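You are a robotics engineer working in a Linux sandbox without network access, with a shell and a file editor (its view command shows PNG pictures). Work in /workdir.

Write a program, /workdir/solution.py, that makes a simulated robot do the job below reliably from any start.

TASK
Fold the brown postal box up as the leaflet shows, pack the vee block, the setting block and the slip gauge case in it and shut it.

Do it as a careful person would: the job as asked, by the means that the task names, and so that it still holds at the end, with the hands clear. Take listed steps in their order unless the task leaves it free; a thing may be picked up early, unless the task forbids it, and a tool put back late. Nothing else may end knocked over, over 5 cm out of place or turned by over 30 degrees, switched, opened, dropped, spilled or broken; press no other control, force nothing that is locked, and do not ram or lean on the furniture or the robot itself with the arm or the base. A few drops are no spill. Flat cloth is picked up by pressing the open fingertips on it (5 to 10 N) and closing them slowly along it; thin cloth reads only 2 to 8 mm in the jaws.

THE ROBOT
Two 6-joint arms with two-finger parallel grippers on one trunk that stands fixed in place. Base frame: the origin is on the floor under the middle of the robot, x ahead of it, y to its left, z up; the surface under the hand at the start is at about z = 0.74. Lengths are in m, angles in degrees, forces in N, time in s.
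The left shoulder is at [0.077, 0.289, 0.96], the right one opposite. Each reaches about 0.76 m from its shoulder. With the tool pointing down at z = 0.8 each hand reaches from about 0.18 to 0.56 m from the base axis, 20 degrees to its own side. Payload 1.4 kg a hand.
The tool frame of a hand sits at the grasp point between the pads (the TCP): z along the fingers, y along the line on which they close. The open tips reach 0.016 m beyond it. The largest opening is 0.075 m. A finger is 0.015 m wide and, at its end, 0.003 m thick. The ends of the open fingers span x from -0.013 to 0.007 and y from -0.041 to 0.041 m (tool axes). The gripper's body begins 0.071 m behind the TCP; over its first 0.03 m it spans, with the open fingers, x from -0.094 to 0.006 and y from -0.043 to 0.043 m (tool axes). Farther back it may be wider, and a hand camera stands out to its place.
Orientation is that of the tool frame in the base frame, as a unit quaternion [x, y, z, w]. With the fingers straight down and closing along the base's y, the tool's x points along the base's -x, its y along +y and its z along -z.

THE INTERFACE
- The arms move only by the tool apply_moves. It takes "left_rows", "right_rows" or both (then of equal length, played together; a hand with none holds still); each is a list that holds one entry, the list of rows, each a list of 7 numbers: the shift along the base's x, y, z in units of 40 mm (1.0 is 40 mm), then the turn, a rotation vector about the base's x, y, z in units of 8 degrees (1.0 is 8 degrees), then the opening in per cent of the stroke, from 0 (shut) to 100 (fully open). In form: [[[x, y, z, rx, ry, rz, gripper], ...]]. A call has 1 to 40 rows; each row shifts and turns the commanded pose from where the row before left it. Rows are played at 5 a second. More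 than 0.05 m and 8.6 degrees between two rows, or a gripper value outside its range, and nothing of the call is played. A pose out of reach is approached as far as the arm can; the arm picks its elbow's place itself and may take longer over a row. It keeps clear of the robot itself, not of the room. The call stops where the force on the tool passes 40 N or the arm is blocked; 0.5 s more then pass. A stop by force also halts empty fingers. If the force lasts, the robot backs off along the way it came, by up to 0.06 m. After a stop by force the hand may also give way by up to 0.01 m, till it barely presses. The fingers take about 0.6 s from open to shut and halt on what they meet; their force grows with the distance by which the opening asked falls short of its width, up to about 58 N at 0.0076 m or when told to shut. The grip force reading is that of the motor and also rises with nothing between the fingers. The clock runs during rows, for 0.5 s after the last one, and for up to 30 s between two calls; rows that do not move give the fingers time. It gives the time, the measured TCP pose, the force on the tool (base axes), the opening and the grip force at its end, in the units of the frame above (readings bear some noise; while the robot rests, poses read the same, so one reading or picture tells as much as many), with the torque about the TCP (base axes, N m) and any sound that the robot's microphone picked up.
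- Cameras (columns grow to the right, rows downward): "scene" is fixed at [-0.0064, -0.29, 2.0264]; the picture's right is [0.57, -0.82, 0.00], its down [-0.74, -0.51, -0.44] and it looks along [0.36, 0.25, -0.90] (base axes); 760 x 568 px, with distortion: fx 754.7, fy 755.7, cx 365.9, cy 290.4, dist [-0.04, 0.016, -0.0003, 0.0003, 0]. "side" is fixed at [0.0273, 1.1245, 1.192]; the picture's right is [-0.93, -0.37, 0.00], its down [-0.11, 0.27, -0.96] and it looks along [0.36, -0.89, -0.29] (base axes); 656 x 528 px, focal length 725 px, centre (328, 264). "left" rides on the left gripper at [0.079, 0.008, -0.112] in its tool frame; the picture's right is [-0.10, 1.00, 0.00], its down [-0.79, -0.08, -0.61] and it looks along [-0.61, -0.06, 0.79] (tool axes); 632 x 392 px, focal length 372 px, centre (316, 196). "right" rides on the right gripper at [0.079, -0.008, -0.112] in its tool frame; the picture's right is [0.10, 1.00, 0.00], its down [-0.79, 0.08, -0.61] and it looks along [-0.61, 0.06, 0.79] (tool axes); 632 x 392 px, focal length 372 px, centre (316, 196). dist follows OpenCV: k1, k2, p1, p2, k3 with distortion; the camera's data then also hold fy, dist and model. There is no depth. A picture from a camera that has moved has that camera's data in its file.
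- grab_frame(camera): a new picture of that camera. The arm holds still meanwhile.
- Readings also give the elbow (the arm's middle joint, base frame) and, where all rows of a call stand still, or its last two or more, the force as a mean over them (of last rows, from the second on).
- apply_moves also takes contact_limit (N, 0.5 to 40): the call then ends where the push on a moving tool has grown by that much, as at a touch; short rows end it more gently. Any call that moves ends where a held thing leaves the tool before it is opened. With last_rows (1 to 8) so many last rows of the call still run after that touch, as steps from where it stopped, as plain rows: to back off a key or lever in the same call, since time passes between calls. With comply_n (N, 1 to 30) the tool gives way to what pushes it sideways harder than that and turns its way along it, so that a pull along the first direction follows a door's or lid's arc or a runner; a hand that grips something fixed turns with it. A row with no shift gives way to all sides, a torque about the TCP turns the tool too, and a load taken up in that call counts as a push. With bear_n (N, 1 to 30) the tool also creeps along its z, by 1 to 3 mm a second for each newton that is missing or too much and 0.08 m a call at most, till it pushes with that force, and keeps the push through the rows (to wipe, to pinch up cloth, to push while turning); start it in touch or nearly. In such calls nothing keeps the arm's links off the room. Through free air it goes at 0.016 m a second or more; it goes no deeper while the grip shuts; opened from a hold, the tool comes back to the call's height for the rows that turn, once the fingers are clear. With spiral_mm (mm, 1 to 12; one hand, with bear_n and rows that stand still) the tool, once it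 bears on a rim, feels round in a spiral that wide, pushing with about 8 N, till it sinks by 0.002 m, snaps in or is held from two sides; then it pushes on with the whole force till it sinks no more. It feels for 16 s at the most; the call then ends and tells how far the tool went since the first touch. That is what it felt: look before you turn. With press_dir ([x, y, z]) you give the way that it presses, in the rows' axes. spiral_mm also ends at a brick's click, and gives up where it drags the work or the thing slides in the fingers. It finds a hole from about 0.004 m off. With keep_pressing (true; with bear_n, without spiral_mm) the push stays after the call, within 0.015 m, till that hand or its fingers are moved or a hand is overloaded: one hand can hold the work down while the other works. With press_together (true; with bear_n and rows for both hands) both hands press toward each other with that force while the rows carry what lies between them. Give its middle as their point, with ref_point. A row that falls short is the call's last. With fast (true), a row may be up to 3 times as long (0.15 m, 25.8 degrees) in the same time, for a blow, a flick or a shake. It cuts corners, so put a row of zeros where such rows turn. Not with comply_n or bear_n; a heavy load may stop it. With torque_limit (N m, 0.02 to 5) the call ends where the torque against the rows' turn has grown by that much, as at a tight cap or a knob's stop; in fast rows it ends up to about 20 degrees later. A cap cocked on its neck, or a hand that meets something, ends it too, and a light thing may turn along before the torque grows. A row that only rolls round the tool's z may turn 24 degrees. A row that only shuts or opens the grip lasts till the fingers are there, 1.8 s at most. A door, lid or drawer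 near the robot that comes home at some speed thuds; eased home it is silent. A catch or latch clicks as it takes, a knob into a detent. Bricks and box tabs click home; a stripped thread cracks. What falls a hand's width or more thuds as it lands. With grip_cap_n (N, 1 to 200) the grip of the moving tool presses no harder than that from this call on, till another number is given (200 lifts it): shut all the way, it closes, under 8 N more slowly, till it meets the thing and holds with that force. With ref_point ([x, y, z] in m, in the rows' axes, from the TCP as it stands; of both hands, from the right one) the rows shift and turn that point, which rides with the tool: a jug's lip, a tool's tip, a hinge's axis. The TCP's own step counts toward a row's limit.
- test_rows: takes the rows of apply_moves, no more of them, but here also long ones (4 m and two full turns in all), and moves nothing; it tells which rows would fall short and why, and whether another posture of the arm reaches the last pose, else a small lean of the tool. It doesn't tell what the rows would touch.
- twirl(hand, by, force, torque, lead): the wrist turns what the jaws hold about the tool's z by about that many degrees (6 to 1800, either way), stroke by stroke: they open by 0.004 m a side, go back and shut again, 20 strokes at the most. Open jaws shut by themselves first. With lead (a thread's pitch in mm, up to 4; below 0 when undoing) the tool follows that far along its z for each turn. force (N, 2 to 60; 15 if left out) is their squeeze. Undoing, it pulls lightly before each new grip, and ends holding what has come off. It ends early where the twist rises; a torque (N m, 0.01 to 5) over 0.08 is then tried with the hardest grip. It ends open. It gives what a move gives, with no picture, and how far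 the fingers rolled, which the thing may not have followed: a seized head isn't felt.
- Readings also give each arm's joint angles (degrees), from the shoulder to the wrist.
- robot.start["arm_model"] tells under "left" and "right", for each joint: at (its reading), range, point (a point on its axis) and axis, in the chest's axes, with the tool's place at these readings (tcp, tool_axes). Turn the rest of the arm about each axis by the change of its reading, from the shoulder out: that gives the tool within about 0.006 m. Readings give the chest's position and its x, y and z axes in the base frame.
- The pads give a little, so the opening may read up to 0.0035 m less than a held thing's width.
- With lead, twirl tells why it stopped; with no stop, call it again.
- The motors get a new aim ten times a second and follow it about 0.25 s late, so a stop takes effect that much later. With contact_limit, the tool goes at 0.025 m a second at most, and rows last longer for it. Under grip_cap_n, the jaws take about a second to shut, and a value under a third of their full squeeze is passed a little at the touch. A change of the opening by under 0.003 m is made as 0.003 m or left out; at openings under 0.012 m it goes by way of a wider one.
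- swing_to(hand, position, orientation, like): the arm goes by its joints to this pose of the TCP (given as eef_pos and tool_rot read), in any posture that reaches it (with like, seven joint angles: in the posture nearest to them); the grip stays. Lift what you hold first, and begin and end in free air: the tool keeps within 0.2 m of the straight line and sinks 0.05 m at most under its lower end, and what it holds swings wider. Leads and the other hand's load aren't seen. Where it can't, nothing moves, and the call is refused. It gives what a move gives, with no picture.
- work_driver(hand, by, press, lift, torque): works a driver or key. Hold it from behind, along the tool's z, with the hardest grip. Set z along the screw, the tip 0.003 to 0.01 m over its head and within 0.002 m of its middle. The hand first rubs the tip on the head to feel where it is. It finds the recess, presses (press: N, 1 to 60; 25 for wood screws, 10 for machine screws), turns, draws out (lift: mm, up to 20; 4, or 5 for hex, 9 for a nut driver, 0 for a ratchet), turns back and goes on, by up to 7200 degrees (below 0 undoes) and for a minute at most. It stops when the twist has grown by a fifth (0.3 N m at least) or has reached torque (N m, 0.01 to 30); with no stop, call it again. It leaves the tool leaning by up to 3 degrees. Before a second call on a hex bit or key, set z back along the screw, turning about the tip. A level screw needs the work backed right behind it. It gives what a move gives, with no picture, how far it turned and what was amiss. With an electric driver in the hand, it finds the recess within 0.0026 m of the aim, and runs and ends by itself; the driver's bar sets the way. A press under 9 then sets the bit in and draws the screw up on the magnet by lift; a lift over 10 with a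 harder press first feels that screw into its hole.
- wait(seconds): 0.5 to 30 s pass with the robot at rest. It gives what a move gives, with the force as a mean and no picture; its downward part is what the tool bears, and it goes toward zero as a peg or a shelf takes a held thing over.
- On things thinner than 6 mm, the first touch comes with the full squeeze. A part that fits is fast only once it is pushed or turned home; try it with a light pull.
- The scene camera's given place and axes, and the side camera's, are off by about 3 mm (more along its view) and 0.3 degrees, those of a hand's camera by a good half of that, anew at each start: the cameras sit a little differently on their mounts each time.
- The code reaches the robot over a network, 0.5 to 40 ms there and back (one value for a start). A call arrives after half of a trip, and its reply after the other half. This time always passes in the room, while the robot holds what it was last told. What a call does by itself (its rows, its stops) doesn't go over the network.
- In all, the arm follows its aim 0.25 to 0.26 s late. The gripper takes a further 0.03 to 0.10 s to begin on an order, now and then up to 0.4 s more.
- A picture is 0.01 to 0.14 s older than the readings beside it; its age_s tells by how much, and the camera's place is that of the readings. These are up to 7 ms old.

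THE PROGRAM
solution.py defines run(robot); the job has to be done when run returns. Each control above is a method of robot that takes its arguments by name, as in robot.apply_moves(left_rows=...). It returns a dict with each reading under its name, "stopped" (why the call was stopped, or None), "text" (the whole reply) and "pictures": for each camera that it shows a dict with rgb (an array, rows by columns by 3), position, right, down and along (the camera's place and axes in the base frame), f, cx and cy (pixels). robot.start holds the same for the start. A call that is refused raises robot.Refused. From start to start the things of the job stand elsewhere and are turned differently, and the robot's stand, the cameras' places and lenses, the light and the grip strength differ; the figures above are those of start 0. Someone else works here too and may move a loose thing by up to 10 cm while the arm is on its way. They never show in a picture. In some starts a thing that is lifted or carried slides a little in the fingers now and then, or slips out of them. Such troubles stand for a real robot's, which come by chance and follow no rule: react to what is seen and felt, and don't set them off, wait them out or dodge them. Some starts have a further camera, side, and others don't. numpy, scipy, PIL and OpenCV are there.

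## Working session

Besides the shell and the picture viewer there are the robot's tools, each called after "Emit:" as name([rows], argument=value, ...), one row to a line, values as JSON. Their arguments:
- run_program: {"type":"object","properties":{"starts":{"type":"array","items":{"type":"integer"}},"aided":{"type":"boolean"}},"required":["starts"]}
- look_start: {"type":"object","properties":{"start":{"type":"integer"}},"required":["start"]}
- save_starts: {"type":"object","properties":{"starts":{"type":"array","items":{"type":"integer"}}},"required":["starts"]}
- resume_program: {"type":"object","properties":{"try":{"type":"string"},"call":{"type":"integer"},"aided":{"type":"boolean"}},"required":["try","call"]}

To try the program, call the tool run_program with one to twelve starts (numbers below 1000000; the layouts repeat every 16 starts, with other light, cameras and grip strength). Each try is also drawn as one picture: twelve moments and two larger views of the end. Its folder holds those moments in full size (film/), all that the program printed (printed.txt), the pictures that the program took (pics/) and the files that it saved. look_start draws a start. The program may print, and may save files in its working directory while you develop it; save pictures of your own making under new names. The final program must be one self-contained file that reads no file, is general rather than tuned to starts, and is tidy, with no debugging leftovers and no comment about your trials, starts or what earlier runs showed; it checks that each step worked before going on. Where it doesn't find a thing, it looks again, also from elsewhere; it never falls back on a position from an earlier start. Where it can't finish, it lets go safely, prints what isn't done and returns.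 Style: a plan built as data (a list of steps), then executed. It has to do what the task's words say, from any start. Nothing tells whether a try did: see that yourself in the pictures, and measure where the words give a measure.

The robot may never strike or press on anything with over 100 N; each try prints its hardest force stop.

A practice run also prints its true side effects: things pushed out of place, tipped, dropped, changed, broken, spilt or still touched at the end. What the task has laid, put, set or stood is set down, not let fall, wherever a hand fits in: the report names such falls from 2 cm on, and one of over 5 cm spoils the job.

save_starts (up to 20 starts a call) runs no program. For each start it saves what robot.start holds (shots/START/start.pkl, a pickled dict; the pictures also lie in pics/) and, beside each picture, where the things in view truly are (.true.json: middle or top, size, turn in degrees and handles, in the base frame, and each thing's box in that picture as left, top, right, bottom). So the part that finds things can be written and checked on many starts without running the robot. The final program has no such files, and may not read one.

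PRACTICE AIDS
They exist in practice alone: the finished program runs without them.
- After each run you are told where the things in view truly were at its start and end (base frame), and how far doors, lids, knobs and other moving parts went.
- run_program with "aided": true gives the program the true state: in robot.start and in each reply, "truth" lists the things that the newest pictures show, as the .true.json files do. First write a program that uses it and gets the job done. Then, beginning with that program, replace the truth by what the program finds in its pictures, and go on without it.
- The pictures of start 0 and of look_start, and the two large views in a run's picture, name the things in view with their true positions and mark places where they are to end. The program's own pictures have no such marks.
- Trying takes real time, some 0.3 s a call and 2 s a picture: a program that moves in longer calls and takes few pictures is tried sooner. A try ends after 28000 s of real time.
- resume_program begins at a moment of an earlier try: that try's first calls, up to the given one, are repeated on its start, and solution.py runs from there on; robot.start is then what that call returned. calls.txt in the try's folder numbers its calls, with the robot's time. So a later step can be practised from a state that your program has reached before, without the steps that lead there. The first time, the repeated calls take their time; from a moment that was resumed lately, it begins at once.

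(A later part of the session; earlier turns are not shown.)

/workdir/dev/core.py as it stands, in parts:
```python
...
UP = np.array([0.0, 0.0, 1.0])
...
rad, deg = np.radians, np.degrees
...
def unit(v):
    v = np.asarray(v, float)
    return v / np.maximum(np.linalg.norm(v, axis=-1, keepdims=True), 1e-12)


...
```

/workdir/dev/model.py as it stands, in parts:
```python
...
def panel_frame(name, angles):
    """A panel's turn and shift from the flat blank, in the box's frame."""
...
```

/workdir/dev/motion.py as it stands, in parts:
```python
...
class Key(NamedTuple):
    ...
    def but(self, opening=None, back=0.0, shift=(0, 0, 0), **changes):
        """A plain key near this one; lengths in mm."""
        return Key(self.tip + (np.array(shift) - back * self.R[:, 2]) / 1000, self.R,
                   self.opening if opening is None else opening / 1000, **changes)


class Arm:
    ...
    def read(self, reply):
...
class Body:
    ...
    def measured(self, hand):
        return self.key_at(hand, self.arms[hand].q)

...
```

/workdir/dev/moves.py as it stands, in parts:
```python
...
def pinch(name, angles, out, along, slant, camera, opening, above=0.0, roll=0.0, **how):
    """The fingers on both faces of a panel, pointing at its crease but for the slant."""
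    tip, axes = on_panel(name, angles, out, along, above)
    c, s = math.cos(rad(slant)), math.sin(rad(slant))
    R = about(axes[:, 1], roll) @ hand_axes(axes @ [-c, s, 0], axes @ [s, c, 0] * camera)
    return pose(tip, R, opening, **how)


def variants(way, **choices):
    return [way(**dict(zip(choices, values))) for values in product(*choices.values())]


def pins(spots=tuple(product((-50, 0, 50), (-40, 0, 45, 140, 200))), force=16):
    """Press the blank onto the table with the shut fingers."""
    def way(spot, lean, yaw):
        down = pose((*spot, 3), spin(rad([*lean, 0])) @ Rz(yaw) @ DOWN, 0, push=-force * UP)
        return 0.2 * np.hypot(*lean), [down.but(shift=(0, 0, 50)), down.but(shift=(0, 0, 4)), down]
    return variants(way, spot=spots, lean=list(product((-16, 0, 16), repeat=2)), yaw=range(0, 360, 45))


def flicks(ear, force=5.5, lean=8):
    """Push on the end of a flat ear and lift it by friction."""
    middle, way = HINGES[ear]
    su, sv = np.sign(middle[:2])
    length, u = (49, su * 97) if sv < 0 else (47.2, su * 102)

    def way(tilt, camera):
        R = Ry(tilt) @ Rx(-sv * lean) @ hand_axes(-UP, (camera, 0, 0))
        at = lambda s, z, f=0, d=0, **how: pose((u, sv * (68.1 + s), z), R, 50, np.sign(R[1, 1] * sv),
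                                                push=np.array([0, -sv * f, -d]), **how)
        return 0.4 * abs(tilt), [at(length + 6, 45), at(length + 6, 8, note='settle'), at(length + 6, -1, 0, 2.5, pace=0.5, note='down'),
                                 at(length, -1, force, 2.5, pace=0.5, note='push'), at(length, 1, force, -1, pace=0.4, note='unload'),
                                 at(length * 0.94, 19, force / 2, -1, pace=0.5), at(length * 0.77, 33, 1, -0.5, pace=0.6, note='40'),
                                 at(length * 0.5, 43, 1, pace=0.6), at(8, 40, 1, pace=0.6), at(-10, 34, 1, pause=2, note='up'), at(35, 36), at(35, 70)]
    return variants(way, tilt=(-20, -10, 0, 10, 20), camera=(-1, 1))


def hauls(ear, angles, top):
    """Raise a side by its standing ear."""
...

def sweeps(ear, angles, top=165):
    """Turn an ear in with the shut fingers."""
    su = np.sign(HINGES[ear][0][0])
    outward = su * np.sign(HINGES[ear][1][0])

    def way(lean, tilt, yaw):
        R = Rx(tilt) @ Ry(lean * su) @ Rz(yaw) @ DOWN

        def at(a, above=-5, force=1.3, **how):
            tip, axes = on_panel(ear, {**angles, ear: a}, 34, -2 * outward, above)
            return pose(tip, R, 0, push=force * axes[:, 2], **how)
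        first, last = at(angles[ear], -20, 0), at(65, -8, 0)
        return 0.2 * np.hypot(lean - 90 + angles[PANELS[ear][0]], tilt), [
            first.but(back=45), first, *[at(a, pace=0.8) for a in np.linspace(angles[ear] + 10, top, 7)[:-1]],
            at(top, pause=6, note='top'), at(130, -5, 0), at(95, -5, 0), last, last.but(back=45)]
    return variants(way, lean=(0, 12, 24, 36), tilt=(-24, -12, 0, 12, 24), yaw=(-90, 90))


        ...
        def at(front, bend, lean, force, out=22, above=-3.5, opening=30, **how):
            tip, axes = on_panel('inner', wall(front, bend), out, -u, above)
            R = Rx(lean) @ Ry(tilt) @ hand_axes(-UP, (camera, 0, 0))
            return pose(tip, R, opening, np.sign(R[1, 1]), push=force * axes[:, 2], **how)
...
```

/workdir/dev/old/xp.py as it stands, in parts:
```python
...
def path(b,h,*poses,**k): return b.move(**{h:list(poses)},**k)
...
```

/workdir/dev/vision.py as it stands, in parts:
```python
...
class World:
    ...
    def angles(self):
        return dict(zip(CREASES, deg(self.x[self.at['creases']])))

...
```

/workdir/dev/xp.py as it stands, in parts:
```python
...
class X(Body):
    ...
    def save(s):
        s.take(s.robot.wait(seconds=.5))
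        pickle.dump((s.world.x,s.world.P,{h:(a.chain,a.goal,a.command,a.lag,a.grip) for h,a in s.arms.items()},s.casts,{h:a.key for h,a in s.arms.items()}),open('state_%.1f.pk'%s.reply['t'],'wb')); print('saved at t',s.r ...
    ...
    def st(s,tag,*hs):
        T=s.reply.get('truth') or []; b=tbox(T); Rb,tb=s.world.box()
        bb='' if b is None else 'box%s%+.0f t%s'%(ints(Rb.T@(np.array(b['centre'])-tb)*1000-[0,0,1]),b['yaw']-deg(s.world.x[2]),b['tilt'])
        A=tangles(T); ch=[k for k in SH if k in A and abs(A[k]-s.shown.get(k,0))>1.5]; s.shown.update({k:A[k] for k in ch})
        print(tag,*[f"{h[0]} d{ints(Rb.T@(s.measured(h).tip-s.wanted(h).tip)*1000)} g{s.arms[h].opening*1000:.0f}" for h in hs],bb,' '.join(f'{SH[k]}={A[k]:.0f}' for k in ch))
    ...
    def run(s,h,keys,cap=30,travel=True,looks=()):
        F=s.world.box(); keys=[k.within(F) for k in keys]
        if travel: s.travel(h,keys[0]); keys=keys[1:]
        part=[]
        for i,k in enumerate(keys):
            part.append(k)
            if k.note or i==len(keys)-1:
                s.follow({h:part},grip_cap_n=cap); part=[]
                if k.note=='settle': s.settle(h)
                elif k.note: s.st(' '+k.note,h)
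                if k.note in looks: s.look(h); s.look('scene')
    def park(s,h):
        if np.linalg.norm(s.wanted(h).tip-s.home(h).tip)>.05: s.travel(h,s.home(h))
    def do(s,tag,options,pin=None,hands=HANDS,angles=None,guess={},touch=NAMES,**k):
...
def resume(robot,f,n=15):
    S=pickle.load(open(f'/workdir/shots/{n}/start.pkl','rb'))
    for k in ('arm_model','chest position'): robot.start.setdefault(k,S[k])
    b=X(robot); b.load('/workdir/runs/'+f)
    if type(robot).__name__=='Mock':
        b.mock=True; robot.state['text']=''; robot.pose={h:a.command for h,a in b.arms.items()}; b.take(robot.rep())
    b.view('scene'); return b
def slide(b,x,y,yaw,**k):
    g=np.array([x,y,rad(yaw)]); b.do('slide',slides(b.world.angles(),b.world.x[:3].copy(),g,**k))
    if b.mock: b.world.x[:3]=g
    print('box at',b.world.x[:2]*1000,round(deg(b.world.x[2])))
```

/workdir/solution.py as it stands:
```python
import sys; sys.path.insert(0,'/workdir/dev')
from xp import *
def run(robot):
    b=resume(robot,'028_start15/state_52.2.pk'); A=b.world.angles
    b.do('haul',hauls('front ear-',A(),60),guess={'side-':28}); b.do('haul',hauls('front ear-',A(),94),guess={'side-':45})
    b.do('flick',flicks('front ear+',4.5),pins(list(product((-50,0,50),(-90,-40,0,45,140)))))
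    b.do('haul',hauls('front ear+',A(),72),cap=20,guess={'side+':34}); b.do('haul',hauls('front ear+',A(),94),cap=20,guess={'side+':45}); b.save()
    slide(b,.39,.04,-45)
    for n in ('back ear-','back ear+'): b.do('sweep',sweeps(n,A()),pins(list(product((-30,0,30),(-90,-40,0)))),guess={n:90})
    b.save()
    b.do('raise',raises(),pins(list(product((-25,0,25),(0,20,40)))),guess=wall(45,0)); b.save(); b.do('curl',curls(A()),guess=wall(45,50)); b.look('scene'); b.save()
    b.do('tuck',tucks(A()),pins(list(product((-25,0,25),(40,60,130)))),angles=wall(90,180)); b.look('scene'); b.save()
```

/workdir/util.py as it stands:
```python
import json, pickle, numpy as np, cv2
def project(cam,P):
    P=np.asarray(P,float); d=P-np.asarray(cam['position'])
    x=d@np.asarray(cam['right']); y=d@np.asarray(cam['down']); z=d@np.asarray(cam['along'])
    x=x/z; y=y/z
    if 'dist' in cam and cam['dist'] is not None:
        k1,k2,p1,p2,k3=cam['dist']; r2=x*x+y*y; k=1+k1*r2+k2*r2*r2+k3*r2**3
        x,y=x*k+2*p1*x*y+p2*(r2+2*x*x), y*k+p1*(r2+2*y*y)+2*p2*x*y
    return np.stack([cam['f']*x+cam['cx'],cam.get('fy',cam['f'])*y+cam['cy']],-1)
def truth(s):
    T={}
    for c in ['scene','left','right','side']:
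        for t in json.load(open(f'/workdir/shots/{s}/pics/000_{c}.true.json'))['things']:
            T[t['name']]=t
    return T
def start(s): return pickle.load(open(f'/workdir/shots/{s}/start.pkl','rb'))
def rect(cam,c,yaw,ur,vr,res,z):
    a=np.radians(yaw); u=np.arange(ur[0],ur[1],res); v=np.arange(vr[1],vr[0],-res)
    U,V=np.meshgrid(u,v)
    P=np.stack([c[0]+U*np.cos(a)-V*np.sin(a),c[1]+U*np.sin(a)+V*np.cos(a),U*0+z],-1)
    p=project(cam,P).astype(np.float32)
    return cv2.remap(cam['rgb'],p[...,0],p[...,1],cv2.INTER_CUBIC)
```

```bash
cd /workdir/dev && cat vision.py; cat mock.py
```

```text
from model import *


class View:
    """One picture with its lens, its colours measured against the table's green, and where it was taken from."""

    def __init__(self, name, picture, q=None, opening=None, cast=None):
        self.name, self.q, self.opening = name, q, opening
        self.rgb = picture['rgb']
        self.R = orthonormal(np.array([picture['right'], picture['down'], picture['along']]).T)
        self.t = np.array(picture['position'], float)
        self.given = (self.R, self.t)
        self.f = np.array([picture['f'], picture.get('fy', picture['f'])])
        self.c = np.array([picture['cx'], picture['cy']])
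        self.dist = np.array(picture['dist'], float) if picture.get('dist') is not None else np.zeros(5)
        self.size = np.array(self.rgb.shape[1::-1])
        sharp = cv2.GaussianBlur(self.rgb.astype(np.float32), (0, 0), 0.7) + 4
        soft = cv2.GaussianBlur(self.rgb.astype(np.float32), (0, 0), 1.1) + 4
        self.red = np.log(sharp[..., 0])
        self.light = np.log(sharp.mean(-1))
        warm, yellow = np.log(soft[..., 0] / soft[..., 1]), np.log(soft[..., 1] / soft[..., 2])
        self.cast = self.table_colour(warm, yellow, soft[..., 1] > 35, cast)
        self.warm, self.yellow = warm - self.cast[0], yellow - self.cast[1]
        self.card = (np.clip((self.warm - 0.22) / 0.08, 0, 1) * np.clip((0.52 - self.warm) / 0.06, 0, 1)
                     * np.clip((self.yellow + 0.02) / 0.06, 0, 1))
        self.table = np.clip((0.13 - self.warm) / 0.06, 0, 1) * np.clip((self.yellow + 0.14) / 0.05, 0, 1)

    @staticmethod
    def table_colour(warm, yellow, lit, earlier):
        green = lit & (yellow - 1.6 * warm > 0.3) & (warm < 0.02)
        if earlier is not None and green.sum() < 3000:
            return earlier
        if green.sum() < 200:
            return np.array([-0.15, 0.2])
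        return np.array([np.median(warm[green]), np.median(yellow[green])])

    def project(self, points):
        d = (np.asarray(points) - self.t) @ self.R
        depth = np.maximum(d[..., 2], 1e-3)
        x, y = d[..., 0] / depth, d[..., 1] / depth
        k1, k2, p1, p2, k3 = self.dist
        r2 = np.minimum(x * x + y * y, 1.5)
        k = 1 + r2 * (k1 + r2 * (k2 + r2 * k3))
        return np.stack([x * k + 2 * p1 * x * y + p2 * (r2 + 2 * x * x),
                         y * k + p1 * (r2 + 2 * y * y) + 2 * p2 * x * y], -1) * self.f + self.c

    def rays(self, pixels):
        lens = np.array([[self.f[0], 0, self.c[0]], [0, self.f[1], self.c[1]], [0, 0, 1]])
        xy = cv2.undistortPoints(np.array(pixels, float).reshape(-1, 1, 2), lens, self.dist)[:, 0]
        return np.c_[xy, np.ones(len(xy))] @ self.R.T

    def holds(self, pixels, margin=2):
        return ((pixels >= margin) & (pixels <= self.size - 1 - margin)).all(-1)

    @staticmethod
    def sample(image, pixels):
        return map_coordinates(image, [pixels[..., 1], pixels[..., 0]], order=1, mode='nearest')


def gravity_torques(points, axes, p, R):
    centres = np.stack([(points[..., 1, :] + points[..., 2, :]) / 2, (points[..., 2, :] + points[..., 3, :]) / 2,
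                        (points[..., 3, :] + points[..., 4, :]) / 2, points[..., 5, :], p + R @ [-0.04, 0, -0.09]], -2)
    weights = np.array([15, 10, 4.5, 4, 6.0])
    return np.stack([(np.cross(centres[..., max(j - 1, 0):, :] - points[..., j, None, :], -UP)
                      * weights[max(j - 1, 0):, None] * axes[..., j, None, :]).sum((-1, -2)) for j in range(6)], -1)


# The outline of a finger as its camera sees it, in mm: tool x, distance out from its pad, tool z.
FINGER = np.array([[5.5, 22.6, -48.5], [5.5, 19.7, -41.5], [5.5, 16, -32.5], [5.5, 11.7, -22.5], [5.5, 6.9, -9.5],
                   [5.5, 5.1, 1.5], [5.5, 2.7, 14.5], [5.5, 0, 14.5], [-5.3, 0, 14.5], [-10.7, 0, 8.5],
                   [-17.8, 0, 0.5], [-25.5, 0, -11.5], [-33.6, 0, -23.5]]) / 1000


class World:
    """What is known of the arms' errors, the cameras' errors and the box, with its uncertainty."""

    def __init__(self, chains):
        self.chains = chains
        spreads = {'box': [1.0, 1.0, 3.0], 'creases': rad([0.3] * len(CREASES)), 'play': np.ones(12)}
        for name in ('scene', 'side'):
            spreads[name] = [0.004, 0.004, 0.008, *rad([0.35] * 3)]
        for hand in HANDS:
            spreads[hand] = [0.0012, 0.0012, 0.002, *rad([0.15] * 3)]
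            spreads[hand + ' joints'] = [*rad([1.0, 0.8, 1.2, 1.8, 1.8, 2.5]), *rad([0.01, 0.03, 0.06, 0.4, 0.4, 0.4])]
        ends = np.cumsum([len(s) for s in spreads.values()])
        self.at = {name: slice(end - len(s), end) for (name, s), end in zip(spreads.items(), ends)}
        self.x = np.zeros(ends[-1])
        self.P = np.diag(np.concatenate(list(spreads.values())) ** 2)

    def reset(self, index, value, spread):
        self.x[index] = value
        self.P[index, :] = 0
        self.P[:, index] = 0
        self.P[index, index] = np.diag(np.square(spread)) if isinstance(index, slice) else spread ** 2

    def loosen(self, shift, turn):
        i = self.at['box']
        self.P[i, i] += np.diag([shift, shift, rad(turn)]) ** 2

    def expect(self, **creases):
        for name, (angle, spread) in creases.items():
            self.reset(self.at['creases'].start + CREASES.index(name), rad(angle), rad(spread))

    def angles(self):
        return dict(zip(CREASES, deg(self.x[self.at['creases']])))

    def box(self, x=None):
        u, v, yaw = (self.x if x is None else x)[self.at['box']]
        return Rz(deg(yaw)), np.array([u, v, TABLE_Z])

    def joint_error(self, hand, q, x=None):
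        e = (self.x if x is None else x)[self.at[hand + ' joints']]
        p, R, points, axes = self.chains[hand].forward(q)
        return e[:6] + e[6:] * gravity_torques(points, axes, p, R)

    def tool(self, hand, q):
        return self.chains[hand].forward(q + self.joint_error(hand, q))[:2]

    def aim(self, view):
        """Put the view's camera where it truly is; return how its shift and turn against the box follow the state."""
        R, t = view.given
        J = np.zeros((6, len(self.x)))
        mount, play = self.x[self.at[view.name]], self.x[self.at['play']]
        first = self.at['play'].start
        if view.name in HANDS:
            chain = self.chains[view.name]
            p0, R0, points, axes = chain.forward(view.q)
            torques = gravity_torques(points, axes, p0, R0)
            p1, R1, points, axes = chain.forward(view.q + self.joint_error(view.name, view.q) + play[6:])
            R, t = R1 @ R0.T @ R, p1 + R1 @ R0.T @ (t - p0)
            by_joint = np.vstack([np.cross(axes, t - points).T, axes.T])
            J[:, self.at[view.name + ' joints']] = np.c_[by_joint, by_joint * torques]
            J[:, first + 6:first + 12] = by_joint
        both = np.kron(np.eye(2), R)
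        J[:, self.at[view.name]] = both
        J[:, first:first + 6] = both
        view.R, view.t = R @ spin(mount[3:] + play[3:6]), t + R @ (mount[:3] + play[:3])
        i = self.at['box'].start
        J[0, i] = J[1, i + 1] = J[5, i + 2] = -1
        J[:3, i + 2] = -np.cross(UP, view.t - self.box()[1])
        return J

    def fit_mount(self, view):
        """Learn from the outline of the open fingers how a hand's camera sits."""
        p, R = self.chains[view.name].forward(view.q)[:2]
        parts = (np.arange(3)[:, None, None] + 0.5) / 3
        outlines = [((FINGER + [0, STROKE / 2, 0]) * [1, s, 1]) @ R.T + p for s in (-1, 1)]
        points = np.concatenate([(o[:-1] + np.diff(o, axis=0) * parts).reshape(-1, 3) for o in outlines])
        ways = np.concatenate([np.tile(unit(np.diff(o, axis=0)), (3, 1)) for o in outlines])

        def seen(mount, points):
            view.R, view.t = view.given[0] @ spin(mount[3:]), view.given[1] + view.given[0] @ mount[:3]
            return view.project(points)

        at = self.at[view.name]
        mount, prior = np.zeros(6), np.linalg.inv(self.P[at, at])
        layers = np.exp(view.light) / np.exp(view.light).mean(), 2 * view.warm
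        for reach in (14, 10, 7, 5, 4, 3, 3):
            pixels = seen(mount, points)
            normal = unit(seen(mount, points + 0.001 * ways) - pixels)[:, ::-1] * [1, -1]
            H = np.stack([((seen(mount + 1e-5 * e, points) - pixels) * normal).sum(1) / 1e-5 for e in np.eye(6)], 1)
            s = np.arange(-reach - 1, reach + 1.1, 0.5)
            line = np.stack([view.sample(layer, pixels[:, None] + s[:, None] * normal[:, None]) for layer in layers], -1)
            offset, strength = peaks(np.linalg.norm(line[:, 4:] - line[:, :-4], axis=-1)
                                     * (1 - 0.3 * (s[2:-2] / reach) ** 2), s[2:-2])
            step, information = robust_step(H[strength > 0.08], offset[strength > 0.08], 0.3 * reach, prior, -mount)
            mount = mount + step
        self.x[at], self.P[at, at] = mount, np.linalg.inv(information)

    def edges(self, view):
        """The box's edges that the view should show."""
        Rb, tb = self.box()
        angles = self.angles()
        placed = fold(angles)
        R = np.array([placed[n][0] for n in NAMES])[EDGE_PANEL]
        t = np.array([placed[n][1] for n in NAMES])[EDGE_PANEL]
        p = np.einsum('nij,nj->ni', R, EDGE_POINT) + t
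        way = np.einsum('nij,nj->ni', R, EDGE_WAY)
        face = R[:, :, 2]
        out = np.cross(way, face)
        eye = Rb.T @ (view.t - tb)
        across = unit(np.cross(way, p - eye))
        across *= np.sign((across * out).sum(1))[:, None]
        p = p + face * np.sign((face * across).sum(1))[:, None] * CARD / 2
        bent = np.array([1e3] + [abs(angles[n]) for n in CREASES])[EDGE_CREASE] > 30
        reach = np.linalg.norm(p - eye, axis=1)
        pixel = (reach / view.f[0])[:, None]
        front, _ = first_panel(placed, eye, p - eye - across * pixel)
        _, behind = first_panel(placed, eye, p - eye + across * pixel * 3)
        points = p @ Rb.T + tb
        pixels = view.project(points)
        keep = bent & ((1 - front) * reach < 0.006) & view.holds(pixels, 3) & ((points - view.t) @ view.R[:, 2] > 0.03)
        keep &= np.abs((unit(p - eye) * way).sum(1)) < 0.95
        tangent = unit(view.project(points + 0.001 * way @ Rb.T) - pixels)
        normal = np.c_[tangent[:, 1], -tangent[:, 0]]
        normal *= np.sign(((view.project(points + 0.001 * across @ Rb.T) - pixels) * normal).sum(1))[:, None]
        hinges = []
        for name in CREASES:
            R, t = placed[name]
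            hinges.append((on_blank(PANELS[name][1]) @ R.T + t) @ Rb.T + tb)
        hinges = np.array(hinges)
        swing = np.cross(unit(hinges[:, 1] - hinges[:, 0]), points[keep, None] - hinges[:, 0])
        swing *= CARRIES[EDGE_PANEL[keep]][..., None]
        return points[keep], pixels[keep], normal[keep], swing, behind[keep] < 0, np.flatnonzero(keep)

    def slopes(self, view, points, normal, swing=None):
        """How points move along picture normals with the state."""
        J = self.aim(view)
        pixels = view.project(points)
        by_point = np.stack([((view.project(points + 1e-4 * e) - pixels) * normal).sum(1) / 1e-4 for e in np.eye(3)], 1)
        H = -np.c_[by_point, np.cross(points - view.t, by_point)] @ J
        if swing is not None:
            H[:, self.at['creases']] = np.einsum('nki,ni->nk', swing, by_point)
        return H

    def fit(self, view):
        """Pull the model's edges onto the picture's and learn from it. Returns how many edges agreed, of how many."""
        self.reset(self.at['play'], 0, [0.0004] * 3 + [0.001] * 3 + list(rad([0.1, 0.04, 0.04, 0.15, 0.2, 0.45])))
        x0, prior = self.x.copy(), np.linalg.inv(self.P)
        P, agreed, seen = self.P, 0, 0
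        for shrink in (1, 1, 0.8, 0.6, 0.45, 0.3, 0.2, 0.12, 0.06, 0, 0, 0):
            self.aim(view)
            points, pixels, normal, swing, free, index = self.edges(view)
            if free.sum() < 8:
                break
            H = self.slopes(view, points, normal, swing)
            reach = np.clip(2.5 * shrink * np.sqrt(np.einsum('ni,ij,nj->n', H, self.P, H)), 3, 60)
            offset, found = outline_offsets(view, pixels, normal, reach)
            found &= free
            seen = free.sum()
            H, offset, reach = H[found], offset[found], reach[found]
            step = np.zeros(len(x0))
            for _ in range(4):
                miss = offset - H @ step
                weight = 1 / (1 + (miss / (0.4 * reach)) ** 2) ** 2 / (0.35 * reach) ** 2
                information = prior + H.T @ (H * weight[:, None])
                step = np.linalg.solve(information, H.T @ (weight * offset) + prior @ (x0 - self.x))
            self.x += step
            P, agreed = np.linalg.inv(information), (np.abs(offset - H @ step) < 1.2).sum()
        self.P = (P + P.T) / 2
        self.aim(view)
        return agreed, seen


def outline_offsets(view, pixels, normal, reach):
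    """Along each normal, where card gives way to table."""
    far = int(np.ceil(reach.max())) + 4
    s = np.arange(-far, far + 0.1, 0.5)
    line = pixels[:, None] + s[:, None] * normal[:, None]
    card, table, red = (view.sample(image, line) for image in (view.card, view.table, view.red))
    s, middle = s[8:-8], slice(8, -8)
    shifted = lambda a, k: a[:, 8 + k:a.shape[1] - 8 + k]
    score = (np.maximum(shifted(card, -5), shifted(card, -8)) * np.maximum(shifted(table, 4), shifted(table, 8))
             * (shifted(np.exp(red), -2) - shifted(np.exp(red), 2)) / shifted(np.exp(red), -4))
    score = score * (np.abs(s) <= reach[:, None]) * view.holds(line[:, middle]) * (1 - 0.4 * (s / reach[:, None]) ** 2)
    k = np.clip(score.argmax(1), 1, len(s) - 2)
    a, b, c = (score[np.arange(len(k)), k + d] for d in (-1, 0, 1))
    return s[k] + 0.5 * np.clip(0.5 * (a - c) / np.minimum(a - 2 * b + c, -1e-6), -1, 1), b > 0.08


def peaks(score, s):
    """Where along s each row of scores is highest, and how high."""
    k = np.clip(score.argmax(1), 1, len(s) - 2)
    a, b, c = (score[np.arange(len(k)), k + d] for d in (-1, 0, 1))
    return s[k] + (s[1] - s[0]) * np.clip(0.5 * (a - c) / np.minimum(a - 2 * b + c, -1e-6), -1, 1), b


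def robust_step(H, offset, scale, prior, pull):
    """The change of state that explains most of the offsets, and the information that it rests on."""
    step = np.zeros(len(pull))
    for _ in range(5):
        weight = 1 / (1 + ((offset - H @ step) / scale) ** 2) ** 2 / scale ** 2
        information = prior + H.T @ (H * weight[:, None])
        step = np.linalg.solve(information, H.T @ (weight * offset) + prior @ pull)
    return step, information
"""kinematic dry run: python3 dev/mock.py START"""
import sys,os; sys.path[:0]=['/workdir','/workdir/dev']
from util import start,truth
from core import *
import vision,motion,runpy
motion.LAG=motion.LAG*1e-3
vision.World.fit=lambda s,v,*a,**k:(200,200)
class Mock:
    class Refused(Exception): pass
    def __init__(s,n):
        s.start=start(n); s.T=list(truth(n).values()); s.start['truth']=s.T; s.state=dict(s.start); s.t=0;s.calls=0
        s.ch={h:Chain(s.start['arm_model'][h],np.array([0,0,.96])) for h in HANDS}
        s.pose={h:s.ch[h].forward(s.ch[h].q0)[:2] for h in HANDS}
    def rep(s):
        s.calls+=1
        for h in HANDS:
            q,_=s.ch[h].inverse(*s.pose[h]); j=np.zeros(7); j[s.ch[h].used]=deg(q)
            s.state[h+'_joint angles']=list(j); s.state[h+'_eef_pos']=list(s.pose[h][0])
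        s.state['t']=s.t
        return dict(s.state)
    def apply_moves(s,left_rows=None,right_rows=None,**k):
        s.cap=k.get('grip_cap_n',getattr(s,'cap',None))
        for h,rows in (('left',left_rows),('right',right_rows)):
            for r in (rows[0] if rows else []):
                p,R=s.pose[h]; s.pose[h]=(p+np.array(r[:3])*.04,spin(rad(np.array(r[3:6])*8))@R); s.state[h+'_gripper_width']=r[6]*.00075 if r[6]>0 or not s.cap else .06
        s.t+=.5+.2*len((left_rows or right_rows)[0])
        return s.rep()
    def swing_to(s,hand,position,orientation,like=None):
        s.pose[hand]=(np.array(position),Rotation.from_quat(orientation).as_matrix()); s.t+=3; return s.rep()
    def wait(s,seconds): s.t+=seconds; return s.rep()
    def grab_frame(s,camera): return dict(pictures=s.start['pictures'],truth=s.T)
if __name__=='__main__':
    os.makedirs('/tmp/mock',exist_ok=True); os.chdir('/tmp/mock'); m=Mock(int(sys.argv[1]))
    import io,contextlib
    buf=io.StringIO()
    try:
        with contextlib.redirect_stdout(buf): runpy.run_path("/workdir/solution.py")["run"](m)
        print('\n'.join(l for l in buf.getvalue().split('\n') if l.startswith('best'))); print('mock ok',m.t,m.calls)
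    except Exception:
        import traceback; print('\n'.join(l for l in buf.getvalue().split('\n') if l.startswith('best'))); print(traceback.format_exc()[-600:])
```

View /workdir/start0/pics/000_scene.png

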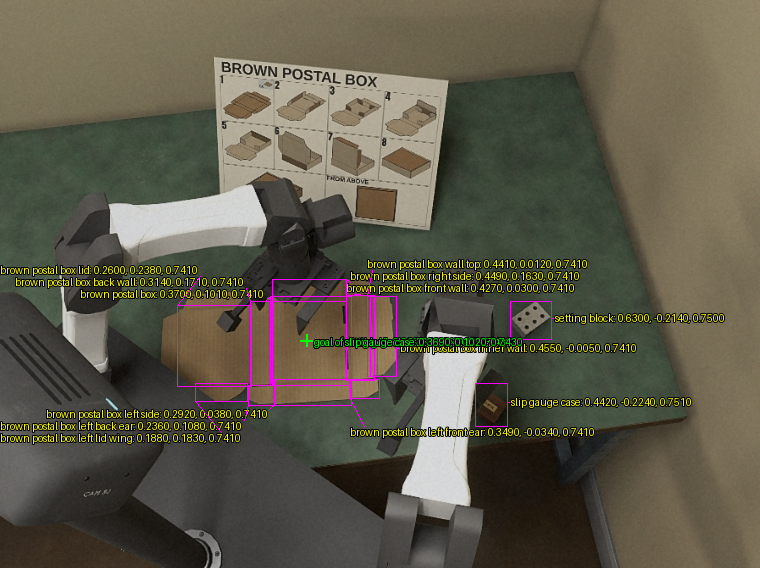

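```bash
cd /workdir && cat runs/029_start15/printed.txt; cat runs/029_start15/calls.txt | tail -40; ls runs/029_start15
```

```text
best haul right merit 104 joints 7
 grip r d(2,2,1) g2 box(-2,1,1)+0 t0 fe-=85
 top r d(3,-3,-3) g2 box(4,-3,2)+0 t1 s-=58
 done box(-6,5,0)+1 t0 s-=28 fe-=50
best haul right merit 104 box 8
 grip r d(2,-0,-0) g2 box(-2,-1,1)+0 t0 s-=26 fe-=86
 top r d(4,-5,-4) g2 box(8,-2,3)+0 t2 s-=90 fe-=84
 done box(-8,4,1)+0 t0 s-=46 fe-=50
best flick right merit 116 joints 39
best  pin left merit 116 joints 27
 pinned l d(-4,-6,5) g0 box(0,0,0)+0 t0 
 down r d(0,-5,-2) g50 box(0,0,0)+0 t0 
 push r d(0,7,-0) g50 box(1,1,0)+0 t0 
 unload r d(1,9,1) g50 box(1,1,0)+0 t0 fe+=2
 40 r d(3,7,1) g50 box(1,1,0)+1 t0 fe+=10
 up r d(1,6,-1) g50 box(1,1,0)+1 t0 
 done box(1,1,1)+1 t0 
best haul right merit 111 box 14
 grip r d(-1,-1,-2) g1 box(-2,22,1)+4 t0 fe+=12
 top r d(-1,-5,-5) g1 box(-2,23,1)+4 t0 fe+=7
 done box(-2,23,1)+4 t0 
best haul right merit -11 table -11
Traceback (most recent call last):
  File "solution.py", line 7, in run
    b.do('haul',hauls('front ear+',A(),72),cap=20,guess={'side+':34}); b.do('haul',hauls('front ear+',A(),94),cap=20,guess={'side+':45}); b.save()
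                                                                       ~~~~^^^^^^^^^^^^^^^^^^^^^^^^^^^^^^^^^^^^^^^^^^^^^^^^^^^^^^^^^^^^^
  File "/workdir/dev/xp.py", line 77, in do
    h,keys=s.pick(options,hands,angles=angles,tag=tag,touch=touch); o=other(h); F=s.world.box()
           ~~~~~~^^^^^^^^^^^^^^^^^^^^^^^^^^^^^^^^^^^^^^^^^^^^^^^^^
  File "/workdir/dev/xp.py", line 56, in pick
    print('best',tag,h,'merit %.0f'%m,k,'%.0f'%r[k]); assert m>0
                                                             ^^^
AssertionError
24 34.8 s apply_moves
25 35.7 s apply_moves
26 36.7 s apply_moves
27 38.2 s apply_moves
28 39.4 s apply_moves
29 41.3 s apply_moves
30 43.9 s apply_moves
31 45.8 s apply_moves
32 48.6 s apply_moves
33 51.1 s apply_moves
34 52.2 s wait
35 52.2 s grab_frame
36 55.1 s apply_moves
37 59.4 s apply_moves
38 63.8 s apply_moves
39 67.2 s apply_moves
40 71.3 s apply_moves
41 75.8 s apply_moves
42 80.1 s apply_moves
43 84.1 s apply_moves
44 88.8 s apply_moves
45 91.4 s apply_moves
46 94.0 s apply_moves
47 96.3 s apply_moves
48 97.7 s apply_moves
49 98.6 s apply_moves
50 99.6 s apply_moves
51 100.5 s apply_moves
52 101.7 s apply_moves
53 102.8 s apply_moves
54 104.8 s apply_moves
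55 107.3 s apply_moves
56 109.2 s apply_moves
57 111.6 s apply_moves
58 114.2 s apply_moves
59 116.8 s apply_moves
60 119.2 s apply_moves
61 124.0 s apply_moves
62 128.3 s apply_moves
63 132.1 s apply_moves
calls.txt
film
film.png
pics
printed.txt
solution.py
```

```bash
cd /workdir && python3 - <<'E'
import re
s=open('dev/xp.py').read()
s=s.replace("""        part=[]
        for i,k in enumerate(keys):
            part.append(k)
""","""        part=[]; off=np.zeros(3)
        for i,k in enumerate(keys):
            k=k._replace(tip=k.tip+off); part.append(k)
""")
s=s.replace("""                elif k.note: s.st(' '+k.note,h)
""","""                elif k.note: s.st(' '+k.note,h)
                if k.note=='feel': w=unit(k.push*[1,1,0]); off=off+w*np.clip((s.measured(h).tip-k.tip)@w,-.008,.008)*(not s.mock)
""")
open('dev/xp.py','w').write(s)
s=open('dev/moves.py').read()
s=s.replace("""at(length, -1, force, 2.5, pace=0.5, note='push'), at(length, 1, force, -1, pace=0.4, note='unload'),
                                 at(length * 0.94, 19, force / 2, -1, pace=0.5),""","""at(length, -1, force, 2.5, pace=0.5, note='feel'), at(length, 1, force, 0, pace=0.4),
                                 at(length * 0.98, 11, force * 0.9, -0.5, pace=0.5, note='12'), at(length * 0.92, 21, force / 2, -1, pace=0.5),""")
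open('dev/moves.py','w').write(s)
E
cat > solution.py <<'E'
import sys; sys.path.insert(0,'/workdir/dev')
from xp import *
def run(robot):
    b=resume(robot,'028_start15/state_52.2.pk'); A=b.world.angles
    b.do('haul',hauls('front ear-',A(),60),guess={'side-':28}); b.do('haul',hauls('front ear-',A(),94),guess={'side-':45}); b.save()
    b.do('flick',flicks('front ear+',5.5),pins(list(product((-50,0,50),(-90,-40,0,45,140)))),guess={'front ear+':50})
    b.do('haul',hauls('front ear+',A(),72),cap=20,guess={'side+':34}); b.do('haul',hauls('front ear+',A(),94),cap=20,guess={'side+':45}); b.save()
    slide(b,.39,.04,-45); b.save()
    for n in ('back ear-','back ear+'): b.do('sweep',sweeps(n,A()),pins(list(product((-30,0,30),(-90,-40,0)))),guess={n:90})
    b.save()
E
python3 dev/mock.py 15
```

```text
best haul right merit 104 joints 7
best haul right merit 105 chest 7
best flick right merit 116 joints 40
best  pin left merit 116 joints 24
best haul right merit 111 box 14
best haul right merit 111 box 19
best slide left merit 113 joints 23
best sweep left merit 112 joints 20
best  pin right merit 116 fingers 30
best sweep right merit 106 joints 17
best  pin left merit 109 chest 13
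mock ok 138.79999999999995 55
```

Emit:
resume_program(try="028_start15", call=34, aided=true)

```text
start 15: the program crashed; ended at 133 s after 30 calls; force stops 0; side effects: none; picture: runs/030_start15/film.png
truly, at the start (base frame, m): brown postal box middle [0.428, 0.008, 0.741], turned -45.0 degrees; vee block middle [0.608, -0.138, 0.752], turned -61.0 degrees; brown postal box inside top [0.429, 0.009, 0.743], turned -45.0 degrees; setting block middle [0.703, -0.279, 0.75], turned 60.0 degrees; slip gauge case middle [0.664, -0.053, 0.751], turned 60.0 degrees; brown postal box left side middle [0.357, 0.08, 0.741], turned to 0.0 degrees (shut 90.0, open 0.0); brown postal box left front ear middle [0.292, 0.015, 0.741], turned to 0.0 degrees (shut 90.0, open 0.0); brown postal box inner wall middle [0.332, -0.087, 0.741], turned to -0.0 degrees (shut 90.0, open 0.0); brown postal box right front ear middle [0.434, -0.128, 0.741], turned to 0.0 degrees (shut 90.0, open 0.0); brown postal box left back ear middle [0.422, 0.143, 0.741], turned to 0.0 degrees (shut 90.0, open 0.0); brown postal box wall top middle [0.348, -0.071, 0.741], turned to -0.0 degrees (shut 90.0, open 0.0); brown postal box front wall middle [0.364, -0.056, 0.741], turned to -0.0 degrees (shut 90.0, open 0.0); brown postal box back wall middle [0.493, 0.072, 0.741], turned to -0.0 degrees (shut 90.0, open 0.0); brown postal box right side middle [0.499, -0.063, 0.741], turned to 0.0 degrees (shut 90.0, open 0.0); brown postal box left lid wing middle [0.491, 0.199, 0.741], turned to 0.0 degrees (shut 90.0, open 0.0); brown postal box lid middle [0.554, 0.132, 0.741], turned to -0.0 degrees (shut 90.0, open 0.0)
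truly, at the end (base frame, m): brown postal box middle [0.453, 0.052, 0.742], turned -37.0 degrees; vee block middle [0.608, -0.138, 0.752], turned -61.0 degrees; brown postal box inside top [0.454, 0.053, 0.743], turned -37.0 degrees; setting block middle [0.703, -0.279, 0.75], turned 60.0 degrees; slip gauge case middle [0.664, -0.053, 0.751], turned 60.0 degrees; brown postal box right front ear middle [0.479, -0.081, 0.747], turned to 14.3 degrees (shut 90.0, open 0.0); brown postal box inner wall middle [0.372, -0.056, 0.742], turned to -0.0 degrees (shut 90.0, open 0.0); brown postal box wall top middle [0.385, -0.039, 0.742], turned to -0.0 degrees (shut 90.0, open 0.0); brown postal box front wall middle [0.398, -0.021, 0.742], turned to 0.3 degrees (shut 90.0, open 0.0); brown postal box right side middle [0.533, -0.008, 0.742], turned to 0.1 degrees (shut 90.0, open 0.0); brown postal box left front ear middle [0.337, 0.034, 0.767], turned to 49.5 degrees (shut 90.0, open 0.0); brown postal box left side middle [0.376, 0.109, 0.755], turned to 45.7 degrees (shut 90.0, open 0.0); brown postal box right back ear middle [0.587, 0.064, 0.742], turned to 0.2 degrees (shut 90.0, open 0.0); brown postal box back wall middle [0.507, 0.125, 0.742], turned to -0.0 degrees (shut 90.0, open 0.0); brown postal box left back ear middle [0.43, 0.181, 0.755], turned to 0.0 degrees (shut 90.0, open 0.0); brown postal box left lid wing middle [0.486, 0.25, 0.742], turned to 0.0 degrees (shut 90.0, open 0.0)
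truly, parts that move: brown postal box left side turns from 90 (shut) to 0 (open) degrees: 0 at the start, 0 to 90.5 on the way, 45.7 at the end; brown postal box left front ear turns from 90 (shut) to 0 (open) degrees: 0 at the start, 0 to 85.8 on the way, 49.5 at the end; brown postal box inner wall turns from 90 (shut) to 0 (open) degrees: -0 at the start, -0 to -0 on the way, -0 at the end; brown postal box right front ear turns from 90 (shut) to 0 (open) degrees: 0 at the start, 0 to 16.4 on the way, 14.3 at the end; brown postal box left back ear turns from 90 (shut) to 0 (open) degrees: 0 at the start, 0 to 0 on the way, 0 at the end; brown postal box wall top turns from 90 (shut) to 0 (open) degrees: -0 at the start, -0 to -0 on the way, -0 at the end; brown postal box front wall turns from 90 (shut) to 0 (open) degrees: -0 at the start, -0 to 0.4 on the way, 0.3 at the end; brown postal box back wall turns from 90 (shut) to 0 (open) degrees: -0 at the start, -0.5 to -0 on the way, -0 at the end
best haul right merit 104 joints 7
 grip r d(2,2,1) g2 box(-2,1,1)+0 t0 fe-=85
 top r d(3,-2,-3) g2 box(5,-2,3)+0 t1 s-=58
 done box(-6,5,1)+1 t0 s-=28 fe-=50
best haul right merit 104 box 8
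 grip r d(2,-1,-1) g2 box(-1,-2,1)+0 t0 s-=26 fe-=86
 top r d(4,-4,-2) g2 box(8,-1,3)+0 t2 s-=90 fe-=84
 done box(-6,5,1)+0 t0 s-=46 fe-=50
saved at t 84.8
best flick right merit 116 joints 39
best  pin left merit 116 joints 26
 pinned l d(-4,-7,5) g0 box(0,0,0)+0 t0 
 down r d(0,-4,-2) g50 box(0,0,0)+0 t0 
 feel r d(1,7,-0) g50 box(0,0,0)+0 t0 
 12 r d(5,7,3) g50 box(1,3,0)+2 t0 fe+=16
 40 r d(4,6,0) g50 box(2,4,0)+2 t0 
 up r d(2,6,-0) g50 box(2,4,0)+2 t0 
 done box(2,4,1)+2 t0 
best haul right merit 110 box 13
 grip r d(0,-2,-3) g1 box(-3,34,1)+6 t0 fe+=14
 top r d(-1,-4,-4) g1 box(-3,34,1)+6 t0 
 done box(-3,34,1)+6 t0 
best haul right merit -16 table -16
Traceback (most recent call last):
  File "solution.py", line 7, in run
    b.do('haul',hauls('front ear+',A(),72),cap=20,guess={'side+':34}); b.do('haul',hauls('front ear+',A(),94),cap=20,guess={'side+':45}); b.save()
                                                                       ~~~~^^^^^^^^^^^^^^^^^^^^^^^^^^^^^^^^^^^^^^^^^^^^^^^^^^^^^^^^^^^^^
  File "/workdir/dev/xp.py", line 78, in do
    h,keys=s.pick(options,hands,angles=angles,tag=tag,touch=touch); o=other(h); F=s.world.box()
           ~~~~~~^^^^^^^^^^^^^^^^^^^^^^^^^^^^^^^^^^^^^^^^^^^^^^^^^
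  File "/workdir/dev/xp.py", line 56, in pick
    print('best',tag,h,'merit %.0f'%m,k,'%.0f'%r[k]); assert m>0
                                                             ^^^
AssertionError
```

```bash
cd /workdir && grep -n wait runs/030_start15/calls.txt; python3 - <<'E'
s=open('dev/moves.py').read()
a=s.index("        return 0.4 * abs(tilt), [at(length + 6, 45)"); b=s.index("    return variants(way, tilt=(-20, -10, 0, 10, 20), camera=(-1, 1))")
s=s[:a]+"""        arc = lambda a, f, **how: at(length * math.cos(rad(a)), length * math.sin(rad(a)) - 10, f, pace=0.6, **how)
        return 0.4 * abs(tilt), [
            at(length + 6, 45), at(length + 6, 8, note='settle'), at(length + 6, -1, 0, 2.5, pace=0.5),
            at(length, -1, force, 2.5, pace=0.5, note='feel'), at(length, 1, force, pace=0.4), at(length - 1, 10, force, pace=0.5, pause=1),
            at(length + 5, 9, note='12'), at(length + 5, -1, 0, 1), arc(11, force), arc(25, force, note='25'), arc(40, 4, note='40'), arc(60, 2.5),
            at(8, 36, 1.5, pace=0.6), at(-10, 34, 1, pause=2, note='up'), at(35, 36), at(35, 70)]
"""+s[b:]
s=s.replace('''def pins(spots=tuple(product((-50, 0, 50), (-40, 0, 45, 140, 200))), force=16):
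    """Press the blank onto the table with the shut fingers."""''','''def pins(spots, line=0, force=16):
    """Press the blank onto the table with the shut fingers, near the line along which it will be pushed."""''')
s=s.replace("return 0.2 * np.hypot(*lean), [down","return 0.2 * np.hypot(*lean) + 0.12 * abs(spot[0] - line), [down")
open('dev/moves.py','w').write(s)
E
cat > solution.py <<'E'
import sys; sys.path.insert(0,'/workdir/dev')
from xp import *
def run(robot):
    b=resume(robot,'030_start15/state_84.8.pk'); A=b.world.angles
    b.do('flick',flicks('front ear+',5.5),pins(list(product((0,50,100),(20,55,95))),97),guess={'front ear+':50}); assert A()['front ear+']>35
    b.do('haul',hauls('front ear+',A(),72),cap=20,guess={'side+':34}); b.do('haul',hauls('front ear+',A(),94),cap=20,guess={'side+':45}); b.save()
    slide(b,.39,.04,-45); b.save()
    for n in ('back ear-','back ear+'): b.do('sweep',sweeps(n,A()),pins(list(product((-30,0,30),(-90,-40,0)))),guess={n:90})
    b.save()
E
python3 dev/mock.py 15
```

```text
17:17 22.2 s wait
34:34 52.2 s wait
44:44 84.8 s wait
best flick right merit 116 joints 39
best  pin left merit 107 other arm 20
best haul right merit 110 box 13
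best haul right merit 111 box 18
best slide left merit 113 joints 23
best sweep left merit 112 joints 20
best  pin right merit 116 fingers 30
best sweep right merit 106 joints 17
best  pin left merit 106 chest 13
mock ok 113.29999999999995 46
```

Emit:
resume_program(try="030_start15", call=44, aided=true)

```text
start 15: the program ran to its end; ended at 217 s after 48 calls; force stops 0; side effects: none; picture: runs/031_start15/film.png
truly, at the start (base frame, m): brown postal box middle [0.428, 0.008, 0.741], turned -45.0 degrees; vee block middle [0.608, -0.138, 0.752], turned -61.0 degrees; brown postal box inside top [0.429, 0.009, 0.743], turned -45.0 degrees; setting block middle [0.703, -0.279, 0.75], turned 60.0 degrees; slip gauge case middle [0.664, -0.053, 0.751], turned 60.0 degrees; brown postal box left side middle [0.357, 0.08, 0.741], turned to 0.0 degrees (shut 90.0, open 0.0); brown postal box left front ear middle [0.292, 0.015, 0.741], turned to 0.0 degrees (shut 90.0, open 0.0); brown postal box inner wall middle [0.332, -0.087, 0.741], turned to -0.0 degrees (shut 90.0, open 0.0); brown postal box right front ear middle [0.434, -0.128, 0.741], turned to 0.0 degrees (shut 90.0, open 0.0); brown postal box left back ear middle [0.422, 0.143, 0.741], turned to 0.0 degrees (shut 90.0, open 0.0); brown postal box wall top middle [0.348, -0.071, 0.741], turned to -0.0 degrees (shut 90.0, open 0.0); brown postal box front wall middle [0.364, -0.056, 0.741], turned to -0.0 degrees (shut 90.0, open 0.0); brown postal box back wall middle [0.493, 0.072, 0.741], turned to -0.0 degrees (shut 90.0, open 0.0); brown postal box right side middle [0.499, -0.063, 0.741], turned to 0.0 degrees (shut 90.0, open 0.0); brown postal box left lid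 wing middle [0.491, 0.199, 0.741], turned to 0.0 degrees (shut 90.0, open 0.0); brown postal box lid middle [0.554, 0.132, 0.741], turned to -0.0 degrees (shut 90.0, open 0.0)
truly, at the end (base frame, m): brown postal box middle [0.399, 0.032, 0.742], turned -44.0 degrees; vee block middle [0.608, -0.138, 0.752], turned -61.0 degrees; brown postal box inside top [0.4, 0.033, 0.743], turned -44.0 degrees; setting block middle [0.703, -0.279, 0.75], turned 60.0 degrees; slip gauge case middle [0.664, -0.053, 0.751], turned 60.0 degrees; brown postal box left front ear middle [0.278, 0.031, 0.767], turned to 49.3 degrees (shut 90.0, open 0.0); brown postal box front wall middle [0.336, -0.034, 0.742], turned to 0.0 degrees (shut 90.0, open 0.0); brown postal box left side middle [0.328, 0.099, 0.753], turned to 35.8 degrees (shut 90.0, open 0.0); brown postal box wall top middle [0.32, -0.05, 0.742], turned to 0.2 degrees (shut 90.0, open 0.0); brown postal box inner wall middle [0.305, -0.066, 0.742], turned to -0.0 degrees (shut 90.0, open 0.0); brown postal box left back ear middle [0.384, 0.138, 0.77], turned to 93.4 degrees (shut 90.0, open 0.0); brown postal box right front ear middle [0.404, -0.083, 0.769], turned to 61.4 degrees (shut 90.0, open 0.0); brown postal box right side middle [0.468, -0.034, 0.754], turned to 39.9 degrees (shut 90.0, open 0.0); brown postal box back wall middle [0.461, 0.098, 0.742], turned to -0.0 degrees (shut 90.0, open 0.0); brown postal box right back ear middle [0.53, 0.031, 0.754], turned to 1.3 degrees (shut 90.0, open 0.0); brown postal box lid middle [0.52, 0.159, 0.742], turned to 0.0 degrees (shut 90.0, open 0.0)
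truly, parts that move: brown postal box left side turns from 90 (shut) to 0 (open) degrees: 0 at the start, 0 to 90.5 on the way, 35.8 at the end; brown postal box left front ear turns from 90 (shut) to 0 (open) degrees: 0 at the start, 0 to 85.8 on the way, 49.3 at the end; brown postal box inner wall turns from 90 (shut) to 0 (open) degrees: -0 at the start, -0 to -0 on the way, -0 at the end; brown postal box right front ear turns from 90 (shut) to 0 (open) degrees: 0 at the start, 0 to 121.9 on the way, 61.4 at the end; brown postal box left back ear turns from 90 (shut) to 0 (open) degrees: 0 at the start, 0 to 172 on the way, 93.4 at the end; brown postal box wall top turns from 90 (shut) to 0 (open) degrees: -0 at the start, -0 to 0.2 on the way, 0.2 at the end; brown postal box front wall turns from 90 (shut) to 0 (open) degrees: -0 at the start, -0 to 0.7 on the way, 0 at the end; brown postal box back wall turns from 90 (shut) to 0 (open) degrees: -0 at the start, -0.6 to -0 on the way, -0 at the end
best flick right merit 116 joints 39
best  pin left merit 107 other arm 20
 pinned l d(-6,-9,5) g0 box(0,0,0)+0 t0 s-=46
 feel r d(1,7,-0) g50 box(0,0,1)+0 t0 
 12 r d(2,-2,-1) g50 box(0,0,0)+0 t0 
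 25 r d(0,-3,-3) g50 box(0,0,0)+0 t0 fe+=10
 40 r d(1,-7,-4) g50 box(0,0,0)+0 t0 fe+=22
 up r d(-0,9,2) g50 box(0,0,0)+0 t0 fe+=122
 done box(1,1,1)+0 t0 fe+=61
best haul right merit 110 box 13
 grip r d(0,1,-1) g2 box(1,-0,1)-1 t0 fe-=50 fe+=64
 top r d(-6,7,3) g2 box(-3,6,1)+0 t1 s+=71
 done box(9,5,1)-2 t0 s+=35 fe+=62
best haul right merit 111 box 18
 grip r d(-1,-1,-2) g2 box(1,-4,1)+0 t0 s+=31 fe+=65
 top r d(-4,7,2) g2 box(-8,-4,1)+5 t0 s+=90 fe+=70
 done box(5,-5,1)+1 t0 s+=46 fe+=62
saved at t 151.5
best slide left merit 113 joints 23
 grip l d(13,-2,5) g2 box(13,0,1)+1 t0 s-=72
 done box(-42,-16,1)+2 t0 s-=46
box at [398.  33.] -44
saved at t 165.0
best sweep left merit 113 joints 15
best  pin right merit 116 fingers 29
 pinned r d(-3,-5,-2) g0 box(1,-1,1)+0 t0 
 top l d(-7,-4,-5) g0 box(0,0,0)+0 t0 s-=33 be-=172
 done box(0,0,1)+0 t0 s-=36 be-=93
best sweep right merit 103 joints 13
best  pin left merit 109 box 15
 pinned l d(-11,-2,2) g0 box(0,0,0)+0 t0 
 top r d(4,-7,-8) g0 box(0,0,0)+0 t0 s+=40
 done box(1,1,1)+0 t0 
saved at t 217.3
```

```bash
cd /workdir && grep -n wait runs/031_start15/calls.txt; python3 - <<'E'
s=open('dev/moves.py').read()
a=s.index("        arc = lambda a, f, **how"); b=s.index("    return variants(way, tilt=(-20, -10, 0, 10, 20), camera=(-1, 1))")
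s=s[:a]+"""        arc = lambda a, f, low=0, **how: at(length * math.cos(rad(a)), length * math.sin(rad(a)) - low, f, pace=0.6, **how)
        return 0.4 * abs(tilt), [
            at(length + 6, 45), at(length + 6, 8, note='settle'), at(length + 6, -1, 0, 2.5, pace=0.5),
            at(length, -1, force, 2.5, pace=0.5, note='feel'), at(length, 1, force, pace=0.4),
            arc(12, force), arc(25, force, note='25'), arc(42, force * 0.7, 2), arc(62, 2.5, 6),
            at(8, 36, 1.5, pace=0.6), at(-8, 34, 0.5, pause=2, note='up'), at(35, 36), at(35, 70)]
"""+s[b:]
s=s.replace('''def sweeps(''','''def rolls(name, angles, along, top=146):
    """Pinch a wall or a wing and roll it well past the upright."""
    def way(slant, camera, steep, top):
        first = angles[name] + steep
        at = lambda a, g, **how: pinch(name, {**angles, name: a}, 18, along + 6 * camera, slant, camera, g, **how)
        wide, rest = at(first, 70, above=9), at(top * 0.56, 0)
        twist = panel_frame(name, angles)[0] @ HINGES[name][1] * 0.35
        return 0.15 * abs(slant) + 0.1 * steep + 0.8 * (146 - top), [
            wide.but(back=45), wide, at(first, 30, pace=0.4), at(first, 0, pause=3, note='grip'),
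            *[at(a, 0, twist=twist, push=-2 * UP) for a in np.linspace(first, top, 5)[1:-1]],
            at(top, 0, twist=twist, push=-3 * UP, pause=6, note='top'), at(top * 0.78, 0), rest, rest.but(50, pause=1), rest.but(50, back=45)]
    return variants(way, slant=range(-30, 31, 10), camera=(-1, 1), steep=(15, 30), top=(top - 8, top))


def sweeps(''')
open('dev/moves.py','w').write(s)
E
cat > solution.py <<'E'
import sys; sys.path.insert(0,'/workdir/dev')
from xp import *
def run(robot):
    b=resume(robot,'031_start15/state_165.0.pk'); A=b.world.angles
    b.do('roll',rolls('side-',A(),-68),guess={'side-':82,'front ear-':30},cap=60)
    b.do('roll',rolls('side+',A(),68),guess={'side+':82,'front ear+':30},cap=60); b.save(); assert min(A()['side-'],A()['side+'])>65
    for n in ('back ear-','front ear-','back ear+','front ear+'): b.do('sweep',sweeps(n,A()),pins(list(product((-50,0,50),(-135,-90,-40,0,40,90,140)))),guess={n:90})
    b.save()
E
python3 dev/mock.py 15
```

```text
17:17 22.2 s wait
34:34 52.2 s wait
44:44 84.8 s wait
70:70 151.5 s wait
75:75 165.0 s wait
92:92 217.3 s wait
best roll right merit 113 box 18
best roll right merit 113 box 19
best sweep left merit 115 box 32
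best  pin right merit 116 other arm 24
best sweep right merit 115 joints 23
best  pin left merit 112 joints 12
best sweep right merit 107 joints 12
best  pin left merit 107 fingers 27
best sweep right merit 115 joints 21
best  pin left merit 114 joints 14
mock ok 115.6 41
```

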